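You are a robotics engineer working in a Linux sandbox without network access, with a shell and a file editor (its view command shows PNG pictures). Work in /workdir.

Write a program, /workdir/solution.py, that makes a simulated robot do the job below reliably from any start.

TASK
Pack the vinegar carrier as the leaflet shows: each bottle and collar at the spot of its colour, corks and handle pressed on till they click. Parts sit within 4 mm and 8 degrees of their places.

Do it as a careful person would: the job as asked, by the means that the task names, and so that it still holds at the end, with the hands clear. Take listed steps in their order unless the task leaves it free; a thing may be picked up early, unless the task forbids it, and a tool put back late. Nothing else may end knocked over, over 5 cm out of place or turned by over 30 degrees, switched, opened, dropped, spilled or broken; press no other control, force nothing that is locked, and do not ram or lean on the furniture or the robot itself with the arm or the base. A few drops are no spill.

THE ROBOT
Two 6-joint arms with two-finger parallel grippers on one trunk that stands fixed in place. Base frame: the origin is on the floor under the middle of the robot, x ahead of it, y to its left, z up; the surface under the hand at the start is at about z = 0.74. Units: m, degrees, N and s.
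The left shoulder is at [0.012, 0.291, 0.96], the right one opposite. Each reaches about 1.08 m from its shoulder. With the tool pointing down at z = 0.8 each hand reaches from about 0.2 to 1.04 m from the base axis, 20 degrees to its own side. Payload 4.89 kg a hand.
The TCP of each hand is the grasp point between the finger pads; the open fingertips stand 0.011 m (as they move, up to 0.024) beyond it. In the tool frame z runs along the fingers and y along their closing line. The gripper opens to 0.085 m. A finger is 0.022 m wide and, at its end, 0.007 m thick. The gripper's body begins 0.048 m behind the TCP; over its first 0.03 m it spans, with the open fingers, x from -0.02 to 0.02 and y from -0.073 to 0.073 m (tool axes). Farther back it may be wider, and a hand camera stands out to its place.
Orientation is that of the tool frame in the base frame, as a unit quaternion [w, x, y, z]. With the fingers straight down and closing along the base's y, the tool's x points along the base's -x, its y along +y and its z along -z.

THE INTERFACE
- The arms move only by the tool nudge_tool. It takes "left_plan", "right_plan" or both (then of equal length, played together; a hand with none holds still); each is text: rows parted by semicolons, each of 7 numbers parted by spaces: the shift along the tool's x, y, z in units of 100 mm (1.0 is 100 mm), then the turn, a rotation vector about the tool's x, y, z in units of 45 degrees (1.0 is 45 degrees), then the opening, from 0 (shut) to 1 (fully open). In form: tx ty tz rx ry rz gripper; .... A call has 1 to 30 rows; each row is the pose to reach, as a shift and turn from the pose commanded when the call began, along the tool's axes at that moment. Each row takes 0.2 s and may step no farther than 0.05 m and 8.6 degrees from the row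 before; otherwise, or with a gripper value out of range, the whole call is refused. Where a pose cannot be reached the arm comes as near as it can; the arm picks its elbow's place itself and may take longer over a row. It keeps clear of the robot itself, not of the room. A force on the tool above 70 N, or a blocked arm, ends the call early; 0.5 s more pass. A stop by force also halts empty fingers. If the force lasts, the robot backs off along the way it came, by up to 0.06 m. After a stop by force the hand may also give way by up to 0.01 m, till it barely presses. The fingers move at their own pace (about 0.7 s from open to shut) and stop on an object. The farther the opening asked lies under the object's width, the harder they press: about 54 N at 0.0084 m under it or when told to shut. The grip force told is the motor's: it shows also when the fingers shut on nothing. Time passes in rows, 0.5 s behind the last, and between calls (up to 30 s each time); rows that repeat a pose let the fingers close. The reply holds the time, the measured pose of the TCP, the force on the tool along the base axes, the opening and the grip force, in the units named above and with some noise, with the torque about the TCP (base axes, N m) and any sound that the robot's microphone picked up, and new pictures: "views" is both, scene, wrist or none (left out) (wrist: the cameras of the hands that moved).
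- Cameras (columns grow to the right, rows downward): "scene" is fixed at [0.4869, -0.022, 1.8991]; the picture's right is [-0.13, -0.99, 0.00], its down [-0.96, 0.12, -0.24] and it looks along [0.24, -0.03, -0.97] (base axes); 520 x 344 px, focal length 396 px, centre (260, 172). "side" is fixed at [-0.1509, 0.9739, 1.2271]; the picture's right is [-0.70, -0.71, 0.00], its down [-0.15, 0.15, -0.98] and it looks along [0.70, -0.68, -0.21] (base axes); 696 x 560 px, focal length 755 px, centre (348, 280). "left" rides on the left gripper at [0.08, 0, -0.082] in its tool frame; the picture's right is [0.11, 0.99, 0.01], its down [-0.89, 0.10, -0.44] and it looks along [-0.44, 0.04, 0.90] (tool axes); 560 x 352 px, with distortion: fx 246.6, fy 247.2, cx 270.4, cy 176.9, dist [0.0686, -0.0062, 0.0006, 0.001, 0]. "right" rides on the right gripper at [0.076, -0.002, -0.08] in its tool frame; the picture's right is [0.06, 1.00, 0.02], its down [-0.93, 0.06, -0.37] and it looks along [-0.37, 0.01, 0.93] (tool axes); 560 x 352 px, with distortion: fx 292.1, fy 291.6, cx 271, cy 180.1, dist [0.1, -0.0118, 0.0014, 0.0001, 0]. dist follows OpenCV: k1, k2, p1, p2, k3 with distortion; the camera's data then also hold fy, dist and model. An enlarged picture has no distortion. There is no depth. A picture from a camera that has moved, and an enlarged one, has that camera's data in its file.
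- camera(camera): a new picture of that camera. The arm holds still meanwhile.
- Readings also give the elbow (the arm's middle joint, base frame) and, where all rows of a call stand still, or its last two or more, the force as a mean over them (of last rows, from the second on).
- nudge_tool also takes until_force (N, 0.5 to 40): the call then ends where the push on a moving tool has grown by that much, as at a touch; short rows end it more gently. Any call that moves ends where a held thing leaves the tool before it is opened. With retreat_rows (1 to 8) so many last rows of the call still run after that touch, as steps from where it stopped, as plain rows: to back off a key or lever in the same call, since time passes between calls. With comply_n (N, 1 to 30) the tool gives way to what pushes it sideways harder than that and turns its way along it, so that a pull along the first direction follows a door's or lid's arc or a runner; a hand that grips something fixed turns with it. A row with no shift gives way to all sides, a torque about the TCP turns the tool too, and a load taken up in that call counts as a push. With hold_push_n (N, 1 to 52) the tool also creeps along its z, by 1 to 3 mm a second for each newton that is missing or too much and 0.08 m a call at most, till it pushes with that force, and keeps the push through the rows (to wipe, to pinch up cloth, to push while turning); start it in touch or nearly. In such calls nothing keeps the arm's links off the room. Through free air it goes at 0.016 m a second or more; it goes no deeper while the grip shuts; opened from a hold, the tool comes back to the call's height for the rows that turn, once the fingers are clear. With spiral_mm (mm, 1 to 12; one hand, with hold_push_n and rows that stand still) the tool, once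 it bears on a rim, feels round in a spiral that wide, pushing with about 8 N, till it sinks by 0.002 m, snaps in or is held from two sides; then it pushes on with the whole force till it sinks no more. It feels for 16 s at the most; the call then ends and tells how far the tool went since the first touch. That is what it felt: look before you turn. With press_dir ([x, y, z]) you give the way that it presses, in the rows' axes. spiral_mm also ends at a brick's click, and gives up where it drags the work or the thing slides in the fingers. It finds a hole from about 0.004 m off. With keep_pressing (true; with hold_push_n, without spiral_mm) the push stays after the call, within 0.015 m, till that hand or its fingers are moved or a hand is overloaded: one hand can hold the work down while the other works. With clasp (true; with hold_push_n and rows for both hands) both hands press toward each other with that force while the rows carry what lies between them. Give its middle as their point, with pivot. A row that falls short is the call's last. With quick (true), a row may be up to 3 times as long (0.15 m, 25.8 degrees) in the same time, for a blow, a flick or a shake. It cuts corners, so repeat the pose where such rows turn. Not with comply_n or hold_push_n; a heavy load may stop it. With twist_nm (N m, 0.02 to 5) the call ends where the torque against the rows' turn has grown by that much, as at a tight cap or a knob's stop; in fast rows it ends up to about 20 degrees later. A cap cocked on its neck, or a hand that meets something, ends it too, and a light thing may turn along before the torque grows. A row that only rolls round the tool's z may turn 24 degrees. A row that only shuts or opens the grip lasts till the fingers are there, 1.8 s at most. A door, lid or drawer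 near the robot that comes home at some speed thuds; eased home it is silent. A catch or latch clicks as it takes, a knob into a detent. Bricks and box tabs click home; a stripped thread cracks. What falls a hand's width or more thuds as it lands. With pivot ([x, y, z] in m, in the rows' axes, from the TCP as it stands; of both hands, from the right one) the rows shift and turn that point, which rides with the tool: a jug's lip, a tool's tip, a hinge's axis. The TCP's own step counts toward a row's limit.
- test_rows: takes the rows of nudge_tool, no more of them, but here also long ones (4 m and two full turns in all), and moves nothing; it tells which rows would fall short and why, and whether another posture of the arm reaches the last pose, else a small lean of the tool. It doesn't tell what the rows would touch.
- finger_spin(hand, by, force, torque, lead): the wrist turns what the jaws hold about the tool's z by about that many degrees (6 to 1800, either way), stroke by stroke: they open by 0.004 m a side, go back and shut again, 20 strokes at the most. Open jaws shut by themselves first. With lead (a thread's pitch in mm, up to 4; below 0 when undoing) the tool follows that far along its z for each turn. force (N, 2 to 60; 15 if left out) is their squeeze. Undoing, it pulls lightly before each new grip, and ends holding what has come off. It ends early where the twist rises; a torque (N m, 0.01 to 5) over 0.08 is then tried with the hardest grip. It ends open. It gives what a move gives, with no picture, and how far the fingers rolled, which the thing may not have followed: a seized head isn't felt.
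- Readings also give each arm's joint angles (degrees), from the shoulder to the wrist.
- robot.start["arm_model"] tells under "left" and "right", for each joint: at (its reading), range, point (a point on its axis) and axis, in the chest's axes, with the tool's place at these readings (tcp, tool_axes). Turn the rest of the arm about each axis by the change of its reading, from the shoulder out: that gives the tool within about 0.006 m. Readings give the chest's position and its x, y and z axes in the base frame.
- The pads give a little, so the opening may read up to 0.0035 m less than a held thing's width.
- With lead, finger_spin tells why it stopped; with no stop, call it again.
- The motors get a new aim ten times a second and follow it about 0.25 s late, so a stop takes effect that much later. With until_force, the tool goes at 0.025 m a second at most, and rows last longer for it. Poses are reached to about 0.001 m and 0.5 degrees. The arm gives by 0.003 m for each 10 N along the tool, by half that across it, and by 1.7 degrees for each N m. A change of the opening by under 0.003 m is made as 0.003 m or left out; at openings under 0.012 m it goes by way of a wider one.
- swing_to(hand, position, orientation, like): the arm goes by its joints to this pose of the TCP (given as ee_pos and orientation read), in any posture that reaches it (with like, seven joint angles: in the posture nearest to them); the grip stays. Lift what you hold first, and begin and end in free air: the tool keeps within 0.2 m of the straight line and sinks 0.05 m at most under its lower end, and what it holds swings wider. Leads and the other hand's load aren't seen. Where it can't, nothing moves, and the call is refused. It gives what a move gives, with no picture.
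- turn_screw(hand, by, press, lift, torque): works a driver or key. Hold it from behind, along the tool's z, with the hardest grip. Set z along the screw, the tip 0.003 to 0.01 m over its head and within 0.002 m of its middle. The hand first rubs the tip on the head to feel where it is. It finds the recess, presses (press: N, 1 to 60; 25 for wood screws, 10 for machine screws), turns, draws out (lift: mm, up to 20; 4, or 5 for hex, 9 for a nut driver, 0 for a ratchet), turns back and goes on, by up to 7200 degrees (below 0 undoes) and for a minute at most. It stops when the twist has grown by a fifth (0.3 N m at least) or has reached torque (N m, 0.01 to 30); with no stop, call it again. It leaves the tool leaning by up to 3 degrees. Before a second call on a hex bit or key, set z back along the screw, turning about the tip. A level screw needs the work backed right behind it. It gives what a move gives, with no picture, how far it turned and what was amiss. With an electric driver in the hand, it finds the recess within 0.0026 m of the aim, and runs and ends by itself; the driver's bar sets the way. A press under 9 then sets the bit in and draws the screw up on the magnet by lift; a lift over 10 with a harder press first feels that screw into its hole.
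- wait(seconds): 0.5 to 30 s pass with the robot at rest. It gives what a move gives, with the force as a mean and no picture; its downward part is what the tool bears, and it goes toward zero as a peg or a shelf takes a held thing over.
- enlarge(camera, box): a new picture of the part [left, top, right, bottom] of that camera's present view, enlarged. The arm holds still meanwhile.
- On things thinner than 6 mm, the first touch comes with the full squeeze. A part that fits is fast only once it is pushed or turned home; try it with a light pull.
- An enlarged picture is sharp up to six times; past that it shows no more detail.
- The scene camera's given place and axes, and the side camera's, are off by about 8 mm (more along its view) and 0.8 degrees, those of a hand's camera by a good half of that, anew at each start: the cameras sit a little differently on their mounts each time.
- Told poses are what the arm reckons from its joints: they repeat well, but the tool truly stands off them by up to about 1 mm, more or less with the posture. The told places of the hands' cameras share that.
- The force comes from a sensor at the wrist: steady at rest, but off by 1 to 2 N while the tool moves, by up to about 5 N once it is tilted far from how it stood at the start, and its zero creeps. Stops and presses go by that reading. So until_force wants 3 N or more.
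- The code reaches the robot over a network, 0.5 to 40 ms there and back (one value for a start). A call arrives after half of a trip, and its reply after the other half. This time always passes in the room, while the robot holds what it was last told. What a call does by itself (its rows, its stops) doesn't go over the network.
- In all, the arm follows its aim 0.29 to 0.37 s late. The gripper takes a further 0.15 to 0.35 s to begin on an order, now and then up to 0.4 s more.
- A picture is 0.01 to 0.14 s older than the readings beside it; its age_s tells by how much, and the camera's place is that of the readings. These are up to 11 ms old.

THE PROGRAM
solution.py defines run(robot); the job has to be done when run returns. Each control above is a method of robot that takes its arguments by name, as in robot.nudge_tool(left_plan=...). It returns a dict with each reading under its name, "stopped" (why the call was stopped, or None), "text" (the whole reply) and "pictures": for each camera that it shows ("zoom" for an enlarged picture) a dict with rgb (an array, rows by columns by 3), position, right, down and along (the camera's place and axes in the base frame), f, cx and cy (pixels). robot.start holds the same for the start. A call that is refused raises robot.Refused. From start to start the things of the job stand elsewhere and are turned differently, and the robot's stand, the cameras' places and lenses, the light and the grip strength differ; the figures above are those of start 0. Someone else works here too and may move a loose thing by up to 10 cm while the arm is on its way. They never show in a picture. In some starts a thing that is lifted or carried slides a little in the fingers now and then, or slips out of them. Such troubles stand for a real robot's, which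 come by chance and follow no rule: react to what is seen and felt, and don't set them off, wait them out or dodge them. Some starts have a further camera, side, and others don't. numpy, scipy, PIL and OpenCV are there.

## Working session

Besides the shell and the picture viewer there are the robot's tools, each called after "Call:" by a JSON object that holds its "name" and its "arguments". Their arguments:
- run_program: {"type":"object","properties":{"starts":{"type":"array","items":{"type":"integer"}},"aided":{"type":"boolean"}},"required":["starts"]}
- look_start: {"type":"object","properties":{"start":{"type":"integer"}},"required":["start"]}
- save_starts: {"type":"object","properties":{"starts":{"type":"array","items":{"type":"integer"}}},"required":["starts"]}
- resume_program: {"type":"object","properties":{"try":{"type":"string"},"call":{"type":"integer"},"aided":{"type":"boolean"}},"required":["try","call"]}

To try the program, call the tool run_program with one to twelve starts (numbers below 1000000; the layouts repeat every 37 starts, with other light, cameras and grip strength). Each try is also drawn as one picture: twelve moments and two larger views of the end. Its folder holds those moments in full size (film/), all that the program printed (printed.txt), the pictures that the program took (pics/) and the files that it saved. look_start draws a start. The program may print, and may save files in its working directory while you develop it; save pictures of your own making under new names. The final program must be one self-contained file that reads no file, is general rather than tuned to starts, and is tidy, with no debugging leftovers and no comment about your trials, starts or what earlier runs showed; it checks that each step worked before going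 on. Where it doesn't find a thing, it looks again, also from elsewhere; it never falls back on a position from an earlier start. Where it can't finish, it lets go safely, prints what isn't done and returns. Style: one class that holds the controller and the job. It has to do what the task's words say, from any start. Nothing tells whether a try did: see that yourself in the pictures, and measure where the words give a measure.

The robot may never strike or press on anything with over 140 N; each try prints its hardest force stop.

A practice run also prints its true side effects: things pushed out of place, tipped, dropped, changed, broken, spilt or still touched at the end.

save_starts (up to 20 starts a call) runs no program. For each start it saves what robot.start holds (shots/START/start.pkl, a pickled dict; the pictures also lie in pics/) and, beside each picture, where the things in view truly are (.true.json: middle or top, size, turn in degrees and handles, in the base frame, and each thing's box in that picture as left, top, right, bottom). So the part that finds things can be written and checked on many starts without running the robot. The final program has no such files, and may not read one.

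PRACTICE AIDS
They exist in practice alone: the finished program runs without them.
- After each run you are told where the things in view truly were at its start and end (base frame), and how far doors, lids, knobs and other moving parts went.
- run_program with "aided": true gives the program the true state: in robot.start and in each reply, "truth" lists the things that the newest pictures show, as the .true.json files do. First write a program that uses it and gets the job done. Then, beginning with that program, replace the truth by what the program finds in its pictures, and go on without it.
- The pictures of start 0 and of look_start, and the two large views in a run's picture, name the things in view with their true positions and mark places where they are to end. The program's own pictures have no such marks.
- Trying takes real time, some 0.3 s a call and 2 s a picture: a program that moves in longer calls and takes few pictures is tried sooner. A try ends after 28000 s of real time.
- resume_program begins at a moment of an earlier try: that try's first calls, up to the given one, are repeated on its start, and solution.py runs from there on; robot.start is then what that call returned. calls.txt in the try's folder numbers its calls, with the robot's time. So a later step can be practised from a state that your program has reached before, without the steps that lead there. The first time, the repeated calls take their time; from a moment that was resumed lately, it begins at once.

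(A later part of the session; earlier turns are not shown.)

```bash
cd /workdir && ls && cat build.sh && wc -l src/* debug_tail.py && cat src/a_shapes.py src/b_vision.py
```

```text
bench.py
build.sh
data.py
dbg.py
debug_tail.py
e1.py
e2.py
e3.py
e4.py
e5.py
ed.py
final.py
lg.sh
lib0.py
mont.py
mont2.py
pics
rp.py
runs
sheet.py
shots
solution.py
src
src_v1
st.py
start0
t1.py
t2.py
t3.py
t4.py
t5.py
t6.py
t7.py
t8.py
v
x1_tail.py
x2_tail.py
#!/bin/sh
cd /workdir
cat src/*.py > final.py
if [ "$1" = final ]; then cp final.py solution.py; else cat final.py debug_tail.py > solution.py; fi
python3 -c "import solution"
  293 src/a_shapes.py
  221 src/b_vision.py
  147 src/c_find.py
  116 src/d_arms.py
  747 src/e_job.py
   94 debug_tail.py
 1618 total
"""Packs the vinegar carrier: bottles, collars, corks, handle.

Things are found by fitting their outlines to the edges in the pictures: first in the
scene camera, then from close by in the hand cameras, whose mounts are measured on the
carrier. Lengths are in metres and angles in degrees; a pose is a 4 x 4 matrix.
"""
from copy import copy
from itertools import permutations, product
from types import SimpleNamespace

import cv2
import numpy as np
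from scipy.spatial import ConvexHull, cKDTree
from scipy.spatial.transform import Rotation

MM = 0.001
COLOURS = ("red", "green", "yellow")

# Proportions of the kit; its common scale is measured at each start.
FLOOR, WALL, POST_TOP, PEG_TOP = 8 * MM, 61 * MM, 204.5 * MM, 221 * MM
CELL_PITCH, POST_AT = 62 * MM, 96.5 * MM
BOTTLE_RADIUS, BOTTLE_HEIGHT, COLLAR_SEAT = 26 * MM, 172 * MM, 134 * MM
LABEL_HEIGHTS, LABEL_ARC, CORK_STEM = (60 * MM, 95 * MM), 110, 16 * MM


# ---------------------------------------------------------------- poses

def pose_of(place=(0, 0, 0), turn=(0, 0, 0)):
    """Pose from a position and a rotation vector."""
    pose = np.eye(4)
    pose[:3, :3] = cv2.Rodrigues(np.radians(np.asarray(turn, float)))[0]
    pose[:3, 3] = place
    return pose


def inverse(pose):
    return np.linalg.inv(pose)


def apply(pose, points):
    return np.asarray(points) @ pose[:3, :3].T + pose[:3, 3]


def shifted(pose, shift):
    return pose_of(shift) @ pose


def at_height(pose, z):
    return shifted(pose, (0, 0, z - pose[2, 3]))


def turned_about(pose, point, turn):
    return pose_of(point, turn) @ shifted(pose, -point)


def turned_in_place(pose, turn):
    return turned_about(pose, pose[:3, 3], turn)


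def turn_of(pose):
    return Rotation.from_matrix(pose[:3, :3]).as_rotvec(degrees=True)


def bearing(vector):
    return float(np.degrees(np.arctan2(vector[1], vector[0])))


def toward(angle):
    return np.array([np.cos(np.radians(angle)), np.sin(np.radians(angle)), 0.0])


def wrapped(angle, period=360):
    return (angle + period / 2) % period - period / 2


def heading_of(pose):
    return bearing(pose[:3, 1]) - 90


def tilt_of(pose):
    return float(np.degrees(np.arccos(np.clip(pose[2, 2], -1, 1))))


def length(vectors):
    return np.linalg.norm(vectors, axis=-1)


def apart(a, b):
    """Level distance between two poses."""
    return length(a[:2, 3] - b[:2, 3])


def unit(vectors):
    return vectors / (length(vectors)[..., None] + 1e-12)


def grid(xs, ys):
    return np.array([(x, y, 0.0) for x in xs for y in ys])


def disc(radius, step):
    """Level offsets on a grid within a radius, nearest first."""
    ticks = np.arange(-(radius // step), radius // step + 1) * step
    offsets = grid(ticks, ticks)
    offsets = offsets[length(offsets) <= radius + 1e-9]
    return offsets[np.argsort(length(offsets), kind="stable")]


# ---------------------------------------------------------------- shapes (built in mm)

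def solid(corners):
    """Convex body, as its corners and its bounding planes."""
    corners = np.asarray(corners, float) * MM
    planes = np.unique(ConvexHull(corners).equations.round(7), axis=0)
    return SimpleNamespace(corners=corners, planes=planes)


def block(xs, ys, zs):
    return solid([(x, y, z) for x in xs for y in ys for z in zs])


def ring(radius, z, x=0.0, count=36):
    """Points and tangents of a level circle."""
    angles = np.arange(count) * 2 * np.pi / count
    cos, sin = np.cos(angles), np.sin(angles)
    return np.c_[x + radius * cos, radius * sin, z + 0 * cos, -sin, cos, 0 * cos]


def polyline(*corners, step=5.0):
    """Points and tangents along straight edges."""
    parts = []
    for a, b in zip(np.array(corners[:-1], float), np.array(corners[1:], float)):
        count = max(3, int(length(b - a) / step))
        along = (np.arange(count)[:, None] + 1) / (count + 1)
        parts.append(np.c_[a + along * (b - a), np.tile(unit(b - a), (count, 1))])
    return np.vstack(parts)


def turned(*profile, x=0.0):
    """Convex body of revolution from (radius, z) pairs."""
    return solid(np.vstack([ring(radius, z, x, 20)[:, :3] for radius, z in profile]))


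def placed(bodies, pose, scale=1.0):
    """The bodies of a shape in the base frame."""
    result = []
    for body in bodies:
        normals = body.planes[:, :3] @ pose[:3, :3].T
        result.append(SimpleNamespace(corners=apply(pose, body.corners * scale),
                                      planes=np.c_[normals, body.planes[:, 3] * scale - normals @ pose[:3, 3]]))
    return result


def shape(solids, edges, skin, flanks=(), turns=(0,), grip=(0, 0), frame=np.eye(4)):
    """A thing's model.

    solids, edges, skin: its bodies, its sharp edges, and points that bear its colour
    flanks: conical faces (x, lower radius, lower z, upper radius, upper z, samples)
    turns: the ways in which it may be turned on the table
    grip: its width between the pads, and the pads' height over its foot
    frame: where its own axes are, if it lies tipped over
    """
    corners = np.vstack([body.corners for body in solids])
    middle, half = (corners.min(0) + corners.max(0)) / 2, np.ptp(corners, axis=0) / 2
    around = middle * (1, 1, 0) + ring(1.3, 0, count=16)[:, :3].clip(-1, 1) * (half + 0.015)
    return SimpleNamespace(solids=solids, edges=np.vstack(edges) * [MM, MM, MM, 1, 1, 1], flanks=flanks,
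                           skin=np.vstack(skin)[:, :3] * MM, around=around, turns=turns, round=len(turns) == 1,
                           corners=corners, middle=middle, half=half, radius=length(corners - middle).max(),
                           width=grip[0] * MM, pad=grip[1] * MM, frame=frame, tipped=tilt_of(frame) > 1, cargo=[])


def tipped(model, tip, turns, grip):
    """A model as it lies after tipping over."""
    corners = apply(pose_of(turn=tip), model.corners)
    frame = pose_of(-corners.min(0) - np.ptp(corners, axis=0) * (0.5, 0.5, 0), tip)
    solids = placed(model.solids, frame)
    edges = np.c_[apply(frame, model.edges[:, :3]) / MM, model.edges[:, 3:] @ frame[:3, :3].T]
    body = solids[0].corners / MM
    skin = [body.mean(0) + part * (body[::3] - body.mean(0)) for part in (0.25, 0.5, 0.75)]
    return shape(solids, [edges], skin, model.flanks, turns, grip, frame)


def carrier_shape():
    top, rim = 204.5, 61
    gable = [(-33.3, 0), (-33.7, 67), (-13.9, top), (13.9, top), (33.7, 67), (33.3, 0)]
    solids, edges, skin, flanks = [block((-102.5, 102.5), (-33.3, 33.3), (0, 8))], [], [], []
    for side in (-1, 1):
        inner, outer, peg = side * 90.5, side * 102.5, side * 96.5
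        wall, divider = (side * 29.6, side * 33.7), (side * 29.5, side * 33.4)
        solids += [solid([(x, y, z) for x in (inner, outer) for y, z in gable]),
                   block((-inner, inner), wall, (8, rim)),
                   block(divider, (-29.6, 29.6), (0, 59.5)),
                   turned((5, top), (5, 218), (3.5, 221), x=peg)]
        edges += [polyline(*[(outer, y, z) for y, z in gable + gable[:1]]),
                  polyline(*[(inner, y, z) for y, z in gable[1:-1]]),
                  polyline((-outer, side * 33.3, 0), (outer, side * 33.3, 0), step=8),
                  ring(3.5, 221, peg, 10)]
        edges += [polyline((inner, y, top), (outer, y, top)) for y in (-13.9, 13.9)]
        edges += [polyline((-inner, y, rim), (inner, y, rim)) for y in wall]
        edges += [polyline((x, -29.6, 59.5), (x, 29.6, 59.5)) for x in divider]
        skin += [polyline((-inner, side * 31, rim), (inner, side * 31, rim), step=25),
                 polyline((peg, 0, 40), (peg, 0, top), step=25)]
        flanks.append((peg, 5, top, 5, 218, 3))
    return shape(solids, edges, skin, flanks, range(0, 180, 6), grip=(12, 181))


def bottle_shape():
    body, shoulder, neck, foot, top = 26, 110.5, 12.5, 136, 172
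    return shape([turned((body, 0), (body, shoulder), (neck, foot)), turned((neck, foot), (neck, top))],
                 [ring(neck, top), ring(10.5, top), ring(body, shoulder), ring(body, 2, count=16)],
                 [ring(21, 121, count=16)],
                 [(0, body, 10, body, shoulder, 12), (0, body, shoulder, neck, foot, 4),
                  (0, neck, foot, neck, top, 8)], grip=(25, 156))


def collar_shape():
    return shape([turned((16.5, 0), (16.5, 16))], [ring(radius, z) for radius in (16.5, 13.5) for z in (0, 16)],
                 [ring(15, 16, count=16)], [(0, 16.5, 0, 16.5, 16, 4)], grip=(33, 14))


def cork_shape():
    return shape([turned((15, 17), (15, 26), (13.5, 28)), turned((9, 0), (9, 17))],
                 [ring(15, 26), ring(15, 17), ring(13.5, 28, count=18), ring(9, 0, count=18)],
                 [ring(10, 28, count=10), ring(4, 28, count=4)],
                 [(0, 15, 17, 15, 26, 3), (0, 9, 0, 9, 17, 5)], grip=(30, 24))


def leaflet_shape():
    sheet = [(-210, 0, 4), (210, 0, 4), (210, 148, 261), (-210, 148, 261)]
    return shape([solid(sheet + [(x, y, 0) for x in (-210, 210) for y in (0, 190)])],
                 [polyline(*sheet, sheet[0], step=12)],
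                 [polyline((-210, 148 * up, 4 + 257 * up), (210, 148 * up, 4 + 257 * up), step=25)
                  for up in np.linspace(0.03, 0.97, 10)], turns=range(-140, -39, 4))


def bar_shape(half_length, half_width, height, holes, hole_radius):
    corners = [(-half_length, -half_width), (half_length, -half_width),
               (half_length, half_width), (-half_length, half_width)]
    edges = [ring(hole_radius, height, x, 20) for x in holes]
    for index, (a, b) in enumerate(zip(corners, corners[1:] + corners[:1])):
        edges += [polyline((*a, height), (*b, height), step=2.5 if index % 2 else 6),
                  polyline((*a, height), (*a, 0), (*b, 0), step=8)]
    skin = [polyline((-half_length, y, height), (half_length, y, height), step=18)
            for y in (-0.6 * half_width, 0.6 * half_width)]
    return shape([block((-half_length, half_length), (-half_width, half_width), (0, height))],
                 edges, skin, turns=range(0, 180, 6), grip=(2 * half_width, 14))


SHAPES = {"carrier": carrier_shape(), "bottle": bottle_shape(), "collar": collar_shape(),
          "cork": cork_shape(), "handle": bar_shape(108.5, 12, 16, (-96.5, 96.5), 5.3),
          "rack": bar_shape(75, 20, 20, (-50, 0, 50), 9.5), "leaflet": leaflet_shape()}
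TIPPED = {"bottle": [tipped(SHAPES["bottle"], (0, 90, 0), range(0, 360, 6), (52, 72))],
          "collar": [tipped(SHAPES["collar"], (0, 90, 0), range(0, 180, 12), (33, 8))],
          "cork": [tipped(SHAPES["cork"], (0, tip, 0), range(0, 360, step), (30, 24))
                   for tip, step in ((71, 15), (90, 15), (180, 360))],
          "handle": [tipped(SHAPES["handle"], (90, 0, 0), range(0, 180, 6), (16, 8))]}


def hidden(points, eye, bodies):
    """Which points have one of the bodies between them and the eye."""
    result = np.zeros(len(points), bool)
    for body in bodies:
        outside = points @ body.planes[:, :3].T + body.planes[:, 3] + 0.15 * MM
        rate = (eye - points) @ body.planes[:, :3].T + 1e-12
        crossing = -outside / rate
        enters = np.where(rate < 0, crossing, 0).max(1).clip(min=0)
        leaves = np.where(rate > 0, crossing, 1).min(1).clip(max=1)
        result |= enters < leaves
    return result


def gap_to(points, bodies):
    """About how far each point lies from the nearest body."""
    gaps = [(points @ body.planes[:, :3].T + body.planes[:, 3]).max(-1) for body in bodies]
    return np.min([np.ones(points.shape[:-1]), *gaps], 0)


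def outline(model, eye):
    """Points and tangents of the edges that show from the eye, all in the shape's frame."""
    parts, own_eye = [model.edges], apply(inverse(model.frame), eye)
    for *cone, count in model.flanks:
        x, r0, z0, r1, z1 = np.array(cone) * MM
        off = own_eye[:2] - (x, 0)
        cosine = (r0 + (r1 - r0) * (own_eye[2] - z0) / (z1 - z0)) / (length(off) + 1e-9)
        if abs(cosine) < 0.9:
            for side in (-1, 1):
                out = toward(bearing(off) + side * np.degrees(np.arccos(cosine)))
                a, b = apply(model.frame, [out * r0 + (x, 0, z0), out * r1 + (x, 0, z1)])
                along = (np.arange(count)[:, None] + 0.5) / count
                parts.append(np.c_[a + along * (b - a), np.tile(unit(b - a), (count, 1))])
    edges = np.vstack(parts)
    edges = edges[length(np.cross(edges[:, 3:], unit(eye - edges[:, :3]))) > 0.15]
    return edges[~hidden(edges[:, :3], eye, model.solids + model.cargo)]


# ---------------------------------------------------------------- pictures

def camera_pose(picture):
    pose = pose_of(picture["position"])
    axes = np.array([picture["right"], picture["down"], picture["along"]], float).T
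    pose[:3, :3] = Rotation.from_matrix(axes).as_matrix()
    return pose


def make_view(picture, mount=np.eye(4), bias=(0, 0, 0), blinds=()):
    """A picture made ready for measuring. Its layers are brightness and two colour contrasts.
    `mount` and `bias` correct the camera's told pose; `blinds` block the sight."""
    rgb, f, centre = np.asarray(picture["rgb"]), picture["f"], np.array([picture["cx"], picture["cy"]])
    if picture.get("dist") is not None:
        lens = np.array([[f, 0, centre[0]], [0, picture["fy"], centre[1]], [0, 0, 1]])
        ideal = np.array([[f, 0, centre[0]], [0, f, centre[1]], [0, 0, 1]])
        maps = cv2.initUndistortRectifyMap(lens, np.array(picture["dist"], float), None, ideal,
                                           rgb.shape[1::-1], cv2.CV_32FC1)
        rgb = cv2.remap(rgb, *maps, cv2.INTER_LINEAR, borderMode=cv2.BORDER_REPLICATE)
    red, green, blue = cv2.split(cv2.GaussianBlur(rgb.astype(np.float32), (0, 0), 1.4))
    brightness = cv2.GaussianBlur(rgb.astype(np.float32).mean(2), (0, 0), 0.9)
    layers = cv2.merge([brightness, 1.5 * (red - green), 0.6 * (red + green) - 1.2 * blue])
    return SimpleNamespace(rgb=rgb, layers=layers, f=f, centre=centre - 0.5, size=np.array(rgb.shape[1::-1]),
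                           pose=shifted(camera_pose(picture), bias) @ mount, blinds=list(blinds), cache={})


def project(view, points, pose=None):
    pose = view.pose if pose is None else pose
    local = (points - pose[:3, 3]) @ pose[:3, :3]
    return view.centre + view.f * local[..., :2] / local[..., 2:].clip(min=0.01)


def pixels_per_metre(view, points):
    return view.f / ((points - view.pose[:3, 3]) @ view.pose[:3, 2]).clip(min=0.01)


def in_frame(view, pixels, margin=3):
    return ((pixels >= margin) & (pixels < view.size - margin)).all(-1)


def sample(image, pixels):
    """Interpolated values at a two-dimensional array of pixels."""
    pixels = pixels.astype(np.float32)
    return np.concatenate([cv2.remap(image, pixels[start:start + 30000], None, cv2.INTER_LINEAR,
                                     borderMode=cv2.BORDER_REPLICATE)
                           for start in range(0, len(pixels), 30000)])


def without_border(image):
    image[[0, -1]] = 0
    image[:, [0, -1]] = 0
    return image


def edge_noise(view):
    """Size of the layers' slope where there is no edge."""
    if "noise" not in view.cache:
        slope = (view.layers[::3, 2:] - view.layers[::3, :-2]) / 2
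        view.cache["noise"] = float(np.median(length(slope))) + 0.1
    return view.cache["noise"]


def edge_field(view, blur):
    """Edge directions as double-angle vectors, about 1 long on any clear edge, spread over `blur` pixels."""
    blur = max(0.5, round(2 * blur) / 2)
    if blur not in view.cache:
        gx, gy = (cv2.Sobel(view.layers, cv2.CV_32F, *order, scale=1 / 8) for order in ((1, 0), (0, 1)))
        xx, yy, xy = (gx * gx).sum(2), (gy * gy).sum(2), (gx * gy).sum(2)
        tensor = cv2.GaussianBlur(cv2.merge([xx - yy, 2 * xy, xx + yy]), (0, 0), blur)
        floor = (2.5 * edge_noise(view)) ** 2
        field = cv2.GaussianBlur(tensor[..., :2] / (tensor[..., 2:] + floor), (0, 0), blur / 2)
        view.cache[blur] = without_border(field)
    return view.cache[blur]


def visible_edges(view, model, pose, scale, bodies=()):
    """Outline points (shape's frame, unscaled) that the view shows, with pixels and unit normals."""
    eye = view.pose[:3, 3]
    edges = outline(model, apply(inverse(pose), eye) / scale)
    points = apply(pose, edges[:, :3] * scale)
    pixels = project(view, points)
    along = unit(project(view, points + 0.1 * MM * edges[:, 3:] @ pose[:3, :3].T) - pixels)
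    shown = in_frame(view, pixels) & ~hidden(points, eye, [*view.blinds, *bodies])
    return SimpleNamespace(points=edges[shown, :3], pixels=pixels[shown], share=shown.mean(),
                           normals=along[shown][:, ::-1] * (1, -1),
                           density=pixels_per_metre(view, points[shown]))


def match_edges(view, edges, reach):
    """Looks across each outline point, within `reach` metres, for the picture's edge.
    Adds where it is (`found`), how far off in pixels (`off`) and how clear, 0 to 1."""
    span = np.maximum(reach * edges.density, 2.0)[:, None]
    steps = np.linspace(-1, 1, 2 * int(min(span.max(), 30) * 1.5) + 3)
    across, along = edges.normals[:, None], edges.normals[:, None, ::-1] * (1, -1)
    line = edges.pixels[:, None] + (steps * span)[..., None] * across
    breadth = (1.5 * MM * edges.density).clip(max=8)
    strip = [line + part * breadth[:, None, None] * along for part in np.linspace(-1, 1, 5)]

    def slope(way):
        return length(np.mean([sample(view.layers, at + way) - sample(view.layers, at - way) for at in strip], 0)) / 2

    strength, sideways = slope(across), slope(along)
    before, here, after = strength[:, :-2], strength[:, 1:-1], strength[:, 2:]
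    clear = (here - 1.5 * sideways[:, 1:-1]).clip(min=0) * (here >= before) * (here > after)
    rows, best = np.arange(len(line)), (np.sqrt(clear) * (1 - 0.7 * steps[1:-1] ** 2)).argmax(1)
    a, b, c = before[rows, best], here[rows, best], after[rows, best]
    between = (0.5 * (a - c) / np.minimum(a - 2 * b + c, -1e-9)).clip(-0.5, 0.5)
    edges.off = (steps[best + 1] + between * (steps[1] - steps[0])) * span[:, 0]
    edges.found = edges.pixels + edges.off[:, None] * edges.normals
    edges.clear = (clear[rows, best] * np.sqrt(1 + breadth / 2) / (2 * edge_noise(view)) - 0.4).clip(0, 1)
    return edges


def support_of(edges):
    """The share of an outline that lies on edges: in all, and of the parts that face the worst way."""
    hits = edges.clear * (np.abs(edges.off) < np.maximum(0.6 * MM * edges.density, 1.0))
    facing = (edges.normals @ ring(1, 0)[:, :2].T) ** 2 + 0.005
    return hits.mean(), (hits @ facing / facing.sum(0)).min()


def fit(views, model, pose, scale, slack, bodies=(), reaches=(3, 2, 1.2, 0.8, 0.6), axes=np.eye(3),
        loose_mount=False):
    """Draws a shape's outline onto the edges in the views.

    `slack` tells how far the guess may be off: shift along the axes (mm), turn about them, and
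    size (percent); 0 holds a value fixed. With `loose_mount` the camera's mount is fitted too,
    and the views' poses are corrected. `share` in the result is how much of the outline is in
    sight, and `support` how much of that lies on edges."""
    slack = np.r_[slack, np.multiply((3, 3, 7, 0.4, 0.4, 0.4), loose_mount)]
    free, values = np.flatnonzero(slack), np.zeros(13)
    pivot = apply(pose, model.middle * scale)
    cameras = [view.pose for view in views]

    def state(v):
        return (pose_of(pivot + axes @ v[:3] * MM, axes @ v[3:6]) @ shifted(pose, -pivot),
                scale * (1 + v[6] / 100), pose_of(v[7:10] * MM, v[10:]))

    def matches(reach):
        where, size, mount = state(values)
        result = []
        for view, camera in zip(views, cameras):
            view.pose = camera @ mount
            edges = visible_edges(view, model, where, size, bodies)
            if len(edges.points) >= 8:
                edges.tolerance = np.maximum(0.3 * reach * MM * edges.density, 0.5)
                result.append((view, camera, match_edges(view, edges, reach * MM)))
        return result

    def misses(v, pairs):
        where, size, mount = state(v)
        return np.concatenate([((project(view, apply(where, e.points * size), camera @ mount) - e.found)
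                                * e.normals).sum(1) / e.tolerance for view, camera, e in pairs])

    for reach in reaches:
        pairs = matches(reach)
        if not pairs or not len(free):
            break
        clear = np.concatenate([edges.clear for _, _, edges in pairs])
        miss = misses(values, pairs)
        slopes = np.stack([(misses(values + 0.01 * np.eye(13)[k], pairs) - miss) / 0.01 for k in free], 1)
        step = np.zeros(len(free))
        for _ in range(5):
            weighted = slopes.T * clear / (1 + (miss + slopes @ step) ** 2)
            step = -np.linalg.solve(weighted @ slopes + np.diag(slack[free] ** -2),
                                    weighted @ miss + values[free] * slack[free] ** -2)
        values[free] += step
    shown = [edges for _, _, edges in matches(0.8)]
    where, size, mount = state(values)
    support, weakest = np.mean([support_of(edges) for edges in shown] or [(0, 0)], 0)
    return SimpleNamespace(model=model, pose=where, scale=size, mount=mount, support=support, weakest=weakest,
                           shown=shown, share=max([edges.share for edges in shown], default=0.0))


def best_of(results):
    return max(results, key=lambda result: result.support)


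def edge_scores(view, model, pose, scale, offsets, step, bodies=()):
    """How well the outline lies along edges when the thing is shifted by each offset."""
    edges = visible_edges(view, model, pose, scale, bodies)
    if edges.share < 0.2:
        return np.zeros(len(offsets))
    thin = slice(None, None, 1 + len(edges.points) // 160)
    points, (nx, ny) = apply(pose, edges.points[thin] * scale), edges.normals[thin].T
    field = edge_field(view, 0.4 * step * np.median(edges.density))
    found = sample(field, project(view, points + offsets[:, None]))
    return (found * np.c_[nx * nx - ny * ny, 2 * nx * ny]).sum(2).mean(1)


def search(view, model, poses, scale, offsets, step, bodies=(), count=1):
    """Among the poses, each shifted by the offsets, those that suit the edges best, with their scores."""
    scores = np.array([edge_scores(view, model, pose, scale, offsets, step, bodies) for pose in poses])
    best, found = scores.max(0), []
    while len(found) < count and best.max() > -np.inf:
        index = best.argmax()
        found.append((best[index], shifted(poses[scores[:, index].argmax()], offsets[index])))
        best[length(offsets - offsets[index]) < 2.2 * MM] = -np.inf
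    return found


def swung(model, pose, swing):
    """The pose, turned on the table by up to `swing` either way."""
    turns = np.linspace(-swing, swing, 9) if swing < 90 else np.arange(0, 360, 0.3 / model.radius)
    return [turned_in_place(pose, (0, 0, turn)) for turn in ([0] if model.round else turns)]


def identify(view, models, scales, guess, doubt, bodies, rough):
    """The best fit of one of the models, at one of the sizes, within `doubt` of a guess.
    `rough` allows for a camera whose mount hasn't been measured."""
    step, results = max(MM, doubt / 10), []
    reaches = (5, 4, 3, 2, 1.5, 1, 0.8) if rough else (2, 1.5, 1, 0.8, 0.6)
    for model, scale in product(models, scales):
        poses = swung(model, guess, 180 if len(models) > 1 else 300 * doubt)
        slack = (5, 5, 0, 0, 0, 0 if model.round else 5, len(scales) > 1)
        for _, pose in search(view, model, poses, scale, disc(doubt, step), step, bodies, 1 if rough else 5):
            results.append(fit([copy(view)], model, pose, scale, slack, bodies, reaches, loose_mount=rough))
            if results[-1].support > 0.88:
                break
    return best_of(results)
```

```bash
cd /workdir && cat src/c_find.py src/d_arms.py
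```

```text
# ---------------------------------------------------------------- finding things

# Colour against the table's: hue, how far it may stray, and the least saturation.
PAINTS = {"carrier": (65, 15, 0.35), "handle": (58, 18, 0.4), "rack": (50, 25, 0.3), "cork": (32, 32, 0.16),
          "red bottle": (22, 20, 0.4), "yellow bottle": (74, 20, 0.55), "green bottle": (82, 20, 0.55),
          "red collar": (20, 20, 0.5), "yellow collar": (75, 15, 0.55), "green collar": (150, 35, 0.22)}


def make_thing(kind, colour=None):
    """`model` is the shape as it lies; `fell` tells that it may lie on any side; `labelled` that
    its x axis points to its label."""
    model = copy(SHAPES[kind])
    return SimpleNamespace(kind=kind, colour=colour, name=f"{colour} {kind}" if colour else kind,
                           upright=model, model=model, pose=None, scale=1.0, warmth=0.0,
                           known=False, fell=False, labelled=False, seated=False, done=False)


def models_of(thing):
    return [thing.upright, *TIPPED.get(thing.kind, [])] if thing.fell else [thing.model]


def own_pose(thing):
    """The pose of the thing's own axes, however it lies."""
    frame = thing.model.frame
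    return thing.pose @ shifted(frame, frame[:3, 3] * (thing.scale - 1))


def bodies_of(things):
    return [body for thing in things for body in placed(thing.model.solids, thing.pose, thing.scale)]


def chroma(view):
    """Red against green and yellow against blue, without the picture's colour cast."""
    if "chroma" not in view.cache:
        red, green, blue = cv2.split(np.log(cv2.GaussianBlur(view.rgb.astype(np.float32), (0, 0), 0.8) + 6))
        parts = [part - np.median(part[::3, ::3]) for part in (red - green, (red + green) / 2 - blue)]
        view.cache["chroma"] = cv2.merge(parts)
    return view.cache["chroma"]


def paint_map(view, thing, bodies=()):
    """1 where the picture has the thing's colour, -1 where it hasn't, 0 where other things cover it."""
    if thing.kind == "leaflet":
        light = cv2.dilate(view.rgb.min(2), np.ones((3, 3), np.uint8))
        match = light > 0.8 * np.percentile(light, 98)
    else:
        hue, stray, least = PAINTS[thing.name]
        strengths, hues = cv2.cartToPolar(*cv2.split(chroma(view)), angleInDegrees=True)
        off = np.abs(wrapped(hues - hue))
        match = (1 + (stray - off) / 10).clip(0, 1) * (1.5 * strengths / least - 0.5).clip(0, 1)
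    paint = 2 * match.astype(np.float32) - 1
    for body in [*bodies, *view.blinds]:
        corners = project(view, body.corners).clip(-1e4, 1e4)
        cv2.fillConvexPoly(paint, cv2.convexHull(corners.round().astype(np.int32)), 0)
    return without_border(paint)


def likely_poses(view, model, scale, paint, places, count):
    """The poses, among the places, at which a thing's colour stands out best."""
    places = places[in_frame(view, project(view, places + model.skin[0] * (0, 0, 1)))]
    if not len(places):
        return []

    def painted(points, turn):
        offsets = apply(pose_of(turn=(0, 0, turn)), points * scale)
        return sample(paint, project(view, places[:, None] + offsets)).mean(1)

    scores = np.array([painted(model.skin, turn) - 0.5 * painted(model.around, turn) for turn in model.turns])
    best, poses = scores.max(0), []
    while len(poses) < count and best.max() > 0:
        index = best.argmax()
        poses.append(pose_of(places[index], (0, 0, model.turns[scores[:, index].argmax()])))
        best[length(places - places[index]) < 0.022] = -1
    return poses


def sightings(view, thing, table, bodies):
    """Fits of the thing anywhere on the table, the likeliest first. Each has a `merit` for its
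    outline and colour, and the `warmth` of that colour, which is red against green."""
    results = []
    paint = paint_map(view, thing, [body for body in bodies if body.corners[:, 2].max() > table + 0.04])

    def free(places):
        return gap_to(places + (0, 0, 0.012), bodies) > 0.007

    for model in models_of(thing):
        places = disc(0.66, 0.004 + model.radius / 20) + (0.8, 0, table)
        step = 0.002 + model.radius / 60
        poses = likely_poses(view, model, thing.scale, paint, places[free(places)], 40 if model.round else 10)
        guesses = [search(view, model, swung(model, pose, 0.7 / model.radius), thing.scale,
                          disc(5.5 * step, step), step)[0] for pose in poses]
        guesses = sorted((guess for guess in guesses if free(guess[1][:3, 3])), key=lambda guess: -guess[0])
        for _, pose in guesses[:6]:
            slack = (9, 9, 0, 0, 0, 0, 0) if model.round else (9, 9, 0, 0, 0, 3, 3)
            result = fit([view], model, pose, thing.scale, slack, bodies, np.array([2, 1.5, 1, 0.7, 0.5]) * step / MM)
            skin = project(view, apply(result.pose, model.skin * result.scale))[None]
            painted = sample(paint, skin)[0]
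            share = painted.clip(min=0).sum() / (np.abs(painted).sum() + 1)
            red, green, _ = painted.clip(min=0.01) @ sample(view.rgb, skin)[0] + 1
            result.warmth = red / green
            result.merit = result.support * min(1, result.share / 0.6) * min(1, 0.2 + 1.5 * share)
            results.append(result)
    results.sort(key=lambda result: -result.merit)
    return [result for index, result in enumerate(results)
            if all(apart(result.pose, better.pose) > 0.012 for better in results[:index])]


def spot_votes(view, carrier, bodies):
    """For each long wall in view, how clearly it shows each order of the coloured spots."""
    hues = {"red": 0, "green": 175, "yellow": 80}
    patch = disc(3 * MM, MM)[:, (0, 2, 1)]
    eye, votes = view.pose[:3, 3], {}
    for side in (-1, 1):
        spots = np.array([(cell * CELL_PITCH, side * 34.5 * MM, 43 * MM) for cell in (-1, 0, 1)])
        points = [apply(carrier.pose, (spots[:, None] + patch + (beside, 0, 0)) * carrier.scale)
                  for beside in (0, -16 * MM, 16 * MM)]
        pixels = [project(view, patches) for patches in points]
        if side * unit(eye - points[0][1, 0]) @ carrier.pose[:3, 1] > 0.15:
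            shown = in_frame(view, pixels[0][:, 0]) & ~hidden(points[0][:, 0], eye, [*view.blinds, *bodies])
            spot, before, after = (np.median(sample(chroma(view), patches), axis=1) for patches in pixels)
            contrast = (spot - (before + after) / 2) * shown[:, None]
            for order in permutations(COLOURS):
                votes[side, order] = sum(min(0.3, seen @ toward(hues[colour])[:2])
                                         for colour, seen in zip(order, contrast))
    return votes


def label_bearing(views, bottle, bodies):
    """The way that a bottle's pale label faces, or None if the views don't tell."""
    count = 180
    circles = np.array([ring(BOTTLE_RADIUS, z, count=count)[:, :3] for z in np.linspace(*LABEL_HEIGHTS, 9)])
    points, out = bottle.pose[:3, 3] + circles * bottle.scale, ring(1, 0, count=count)[:, :3]
    votes, weights = np.zeros(count), np.full(count, 0.05)
    for view in views:
        eye, pixels = view.pose[:3, 3], project(view, points)
        rgb = sample(view.rgb, pixels) + 2.0
        pale = ((rgb.min(2) / rgb.max(2) - 0.5) / 0.08).clip(-1, 1)
        blocked = hidden(points.reshape(-1, 3), eye, [*view.blinds, *bodies]).reshape(-1, count)
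        facing = (out * unit((eye - points[0]) * (1, 1, 0))).sum(1)
        weight = (in_frame(view, pixels) & ~blocked) * (facing - 0.15).clip(min=0)
        votes, weights = votes + (weight * pale).mean(0), weights + weight.mean(0)
    angles = np.arange(count) * 360 / count
    scores = (np.abs(wrapped(angles[:, None] - angles)) <= LABEL_ARC / 2) @ (votes / weights)
    likely = wrapped(angles[scores > scores.max() - 1] - angles[scores.argmax()])
    return angles[scores.argmax()] + likely.mean() if scores.max() > 8 and np.ptp(likely) <= 10 else None


# ---------------------------------------------------------------- the arms

FULL_OPENING = 0.085
UPPER_ARM, FOREARM, WRIST_ASIDE, WRIST_AHEAD, HAND_LENGTH = 0.425, 0.392, 0.134, 0.1, 0.242
TRAVEL = 0.30       # height of the TCP over the table at which the hand clears everything
PAD = 0.011         # from a pad's middle to its sides and to the fingertip
EASY_REACH = 0.85   # from an arm's foot, with the hand upright at that height


def tool_pose(place, heading):
    """The hand pointing down, with its camera looking toward the heading."""
    return pose_of(place, (0, 0, heading)) @ pose_of(turn=(0, 180, 0))


def lean_of(tool):
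    return 180 - tilt_of(tool)


def leaned(tool, way, angle):
    return turned_in_place(tool, angle * toward(way - 90))


def tip_reach(opening):
    """How far the fingertips stand beyond the TCP."""
    return np.interp(opening, (0.026, 0.047, 0.066, 0.085), (0.024, 0.0215, 0.0175, 0.011))


def told_pose(reply, name):
    pose = pose_of(reply[f"{name}_ee_pos"])
    pose[:3, :3] = Rotation.from_quat(np.roll(reply[f"{name}_orientation"], -1)).as_matrix()
    return pose


def arm_for(hand, tool):
    """The arm's posture for a pose of the TCP: where its joints are, and if it gets there."""
    wrist = apply(tool, (0, 0, -HAND_LENGTH))
    out = wrist - hand.foot
    swing = bearing(out) + hand.side * np.degrees(np.arcsin(min(1, WRIST_ASIDE / length(out[:2]))))
    across = toward(swing + 90)
    ahead = unit(np.cross(tool[:3, 2], across))
    knuckle = wrist - WRIST_AHEAD * ahead
    end = knuckle + hand.side * WRIST_ASIDE * across
    stretch, line = length(end - hand.foot), unit(end - hand.foot)
    along = min(UPPER_ARM, (stretch ** 2 + UPPER_ARM ** 2 - FOREARM ** 2) / (2 * stretch))
    elbow = hand.foot + along * line + np.sqrt(UPPER_ARM ** 2 - along ** 2) * np.cross(line, across)
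    twist = bearing((-ahead @ tool[:3, 0], -ahead @ tool[:3, 1]))
    return SimpleNamespace(joints=(wrist, knuckle, end, elbow), swing=swing, twist=twist,
                           spare=UPPER_ARM + FOREARM - 0.008 - stretch)


def reaches(hand, tool):
    arm = arm_for(hand, tool)
    return arm.spare > 0 and abs(arm.twist) < 165


def within_reach(hand, tool):
    """The pose, leaned outward as little as it takes for the arm to get there."""
    way = bearing(tool[:3, 3] - hand.foot)
    for _ in range(25):
        if arm_for(hand, tool).spare > 0:
            break
        tool = leaned(tool, way, 1.5)
    return tool


def between(start, end, pace, spin=0.0):
    """Poses from one to the other, in steps that a row may take; `spin` tells which way round."""
    shift = end[:3, 3] - start[:3, 3]
    rest = turn_of(end @ inverse(turned_in_place(start, (0, 0, spin))))
    count = max(1, int(np.ceil(max(length(shift) / pace, (abs(spin) + length(rest)) / 8) - 0.02)))
    return [shifted(turned_in_place(turned_in_place(start, (0, 0, part * spin)), part * rest), part * shift)
            for part in np.arange(1, count + 1) / count]


def rows_to(hand, start, end, pace):
    """A straight way for the TCP on which the wrist stays within its range."""
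    before, after = arm_for(hand, start), arm_for(hand, end)
    rows = [start]
    for pose in between(start, end, pace, after.swing + after.twist - before.swing - before.twist):
        rows += between(rows[-1], within_reach(hand, pose), 0.048)
    return rows[1:]


def finger_bodies(opening):
    """The fingertips, the links behind them and the palm, in the tool's frame."""
    half, tip = opening / 2 / MM, tip_reach(opening) / MM
    finger = [(half + 0.5, tip), (half + 8, tip), (half + 14, tip - 38), (half + 0.5, tip - 38)]
    links = [(half + 2, tip - 35), (half + 26, tip - 38), (half + 34, tip - 48), (54 + 0.4 * half, -80), (8, -80)]
    bodies = [solid([(x, side * y, z) for x in (-depth, depth) for y, z in section])
              for depth, section in ((11.5, finger), (19, links)) for side in (-1, 1)]
    return bodies + [block((-18, 18), (-25, 25), (-100, -46))]


def arm_spheres(hand, tool, opening):
    """Centres and radii of spheres that cover the fingers, hand, camera, wrist and forearm."""
    half, tip = opening / 2 / MM, tip_reach(opening) / MM
    spheres = [(*(hand.rig[:3, 3] / MM + (6, 0, -13)), 22), (55, 0, -110, 15)]
    spheres += [(0, 0, z, 41) for z in (-90, -120, -150, -180, -210)]
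    for side in (-1, 1):
        spheres += [(x, side * (half + 4), tip - up, 5) for x in (-7, 7) for up in (5, 20)]
        spheres += [(x, side * (half + 7), tip - 45, 10) for x in (-10, 10)]
        spheres += [(0, side * (half + 21), tip - 50, 14), (0, side * (40 + 0.4 * half), -68, 19)]
        spheres += [(-41, side * 10, z, 16) for z in (-92, -110)]
    spheres = np.array(spheres) * MM
    joints = arm_for(hand, tool).joints
    links = np.vstack([np.linspace(a, b, count) for a, b, count in zip(joints, joints[1:], (3, 4, 9))])
    return np.vstack([apply(tool, spheres[:, :3]), links]), np.r_[spheres[:, 3], np.full(len(links), 0.05)]


def clearance(hand, tool, opening, obstacles):
    """The least gap between the arm and the obstacle points, on the way down to this pose too."""
    centres, radii = arm_spheres(hand, tool, opening)
    dx, dy, dz = (centres[:, None, k] - obstacles[:, k] for k in range(3))
    return float((np.sqrt((dx * dx + dy * dy + dz.clip(min=0) ** 2).min(1, initial=1)) - radii).min())
```

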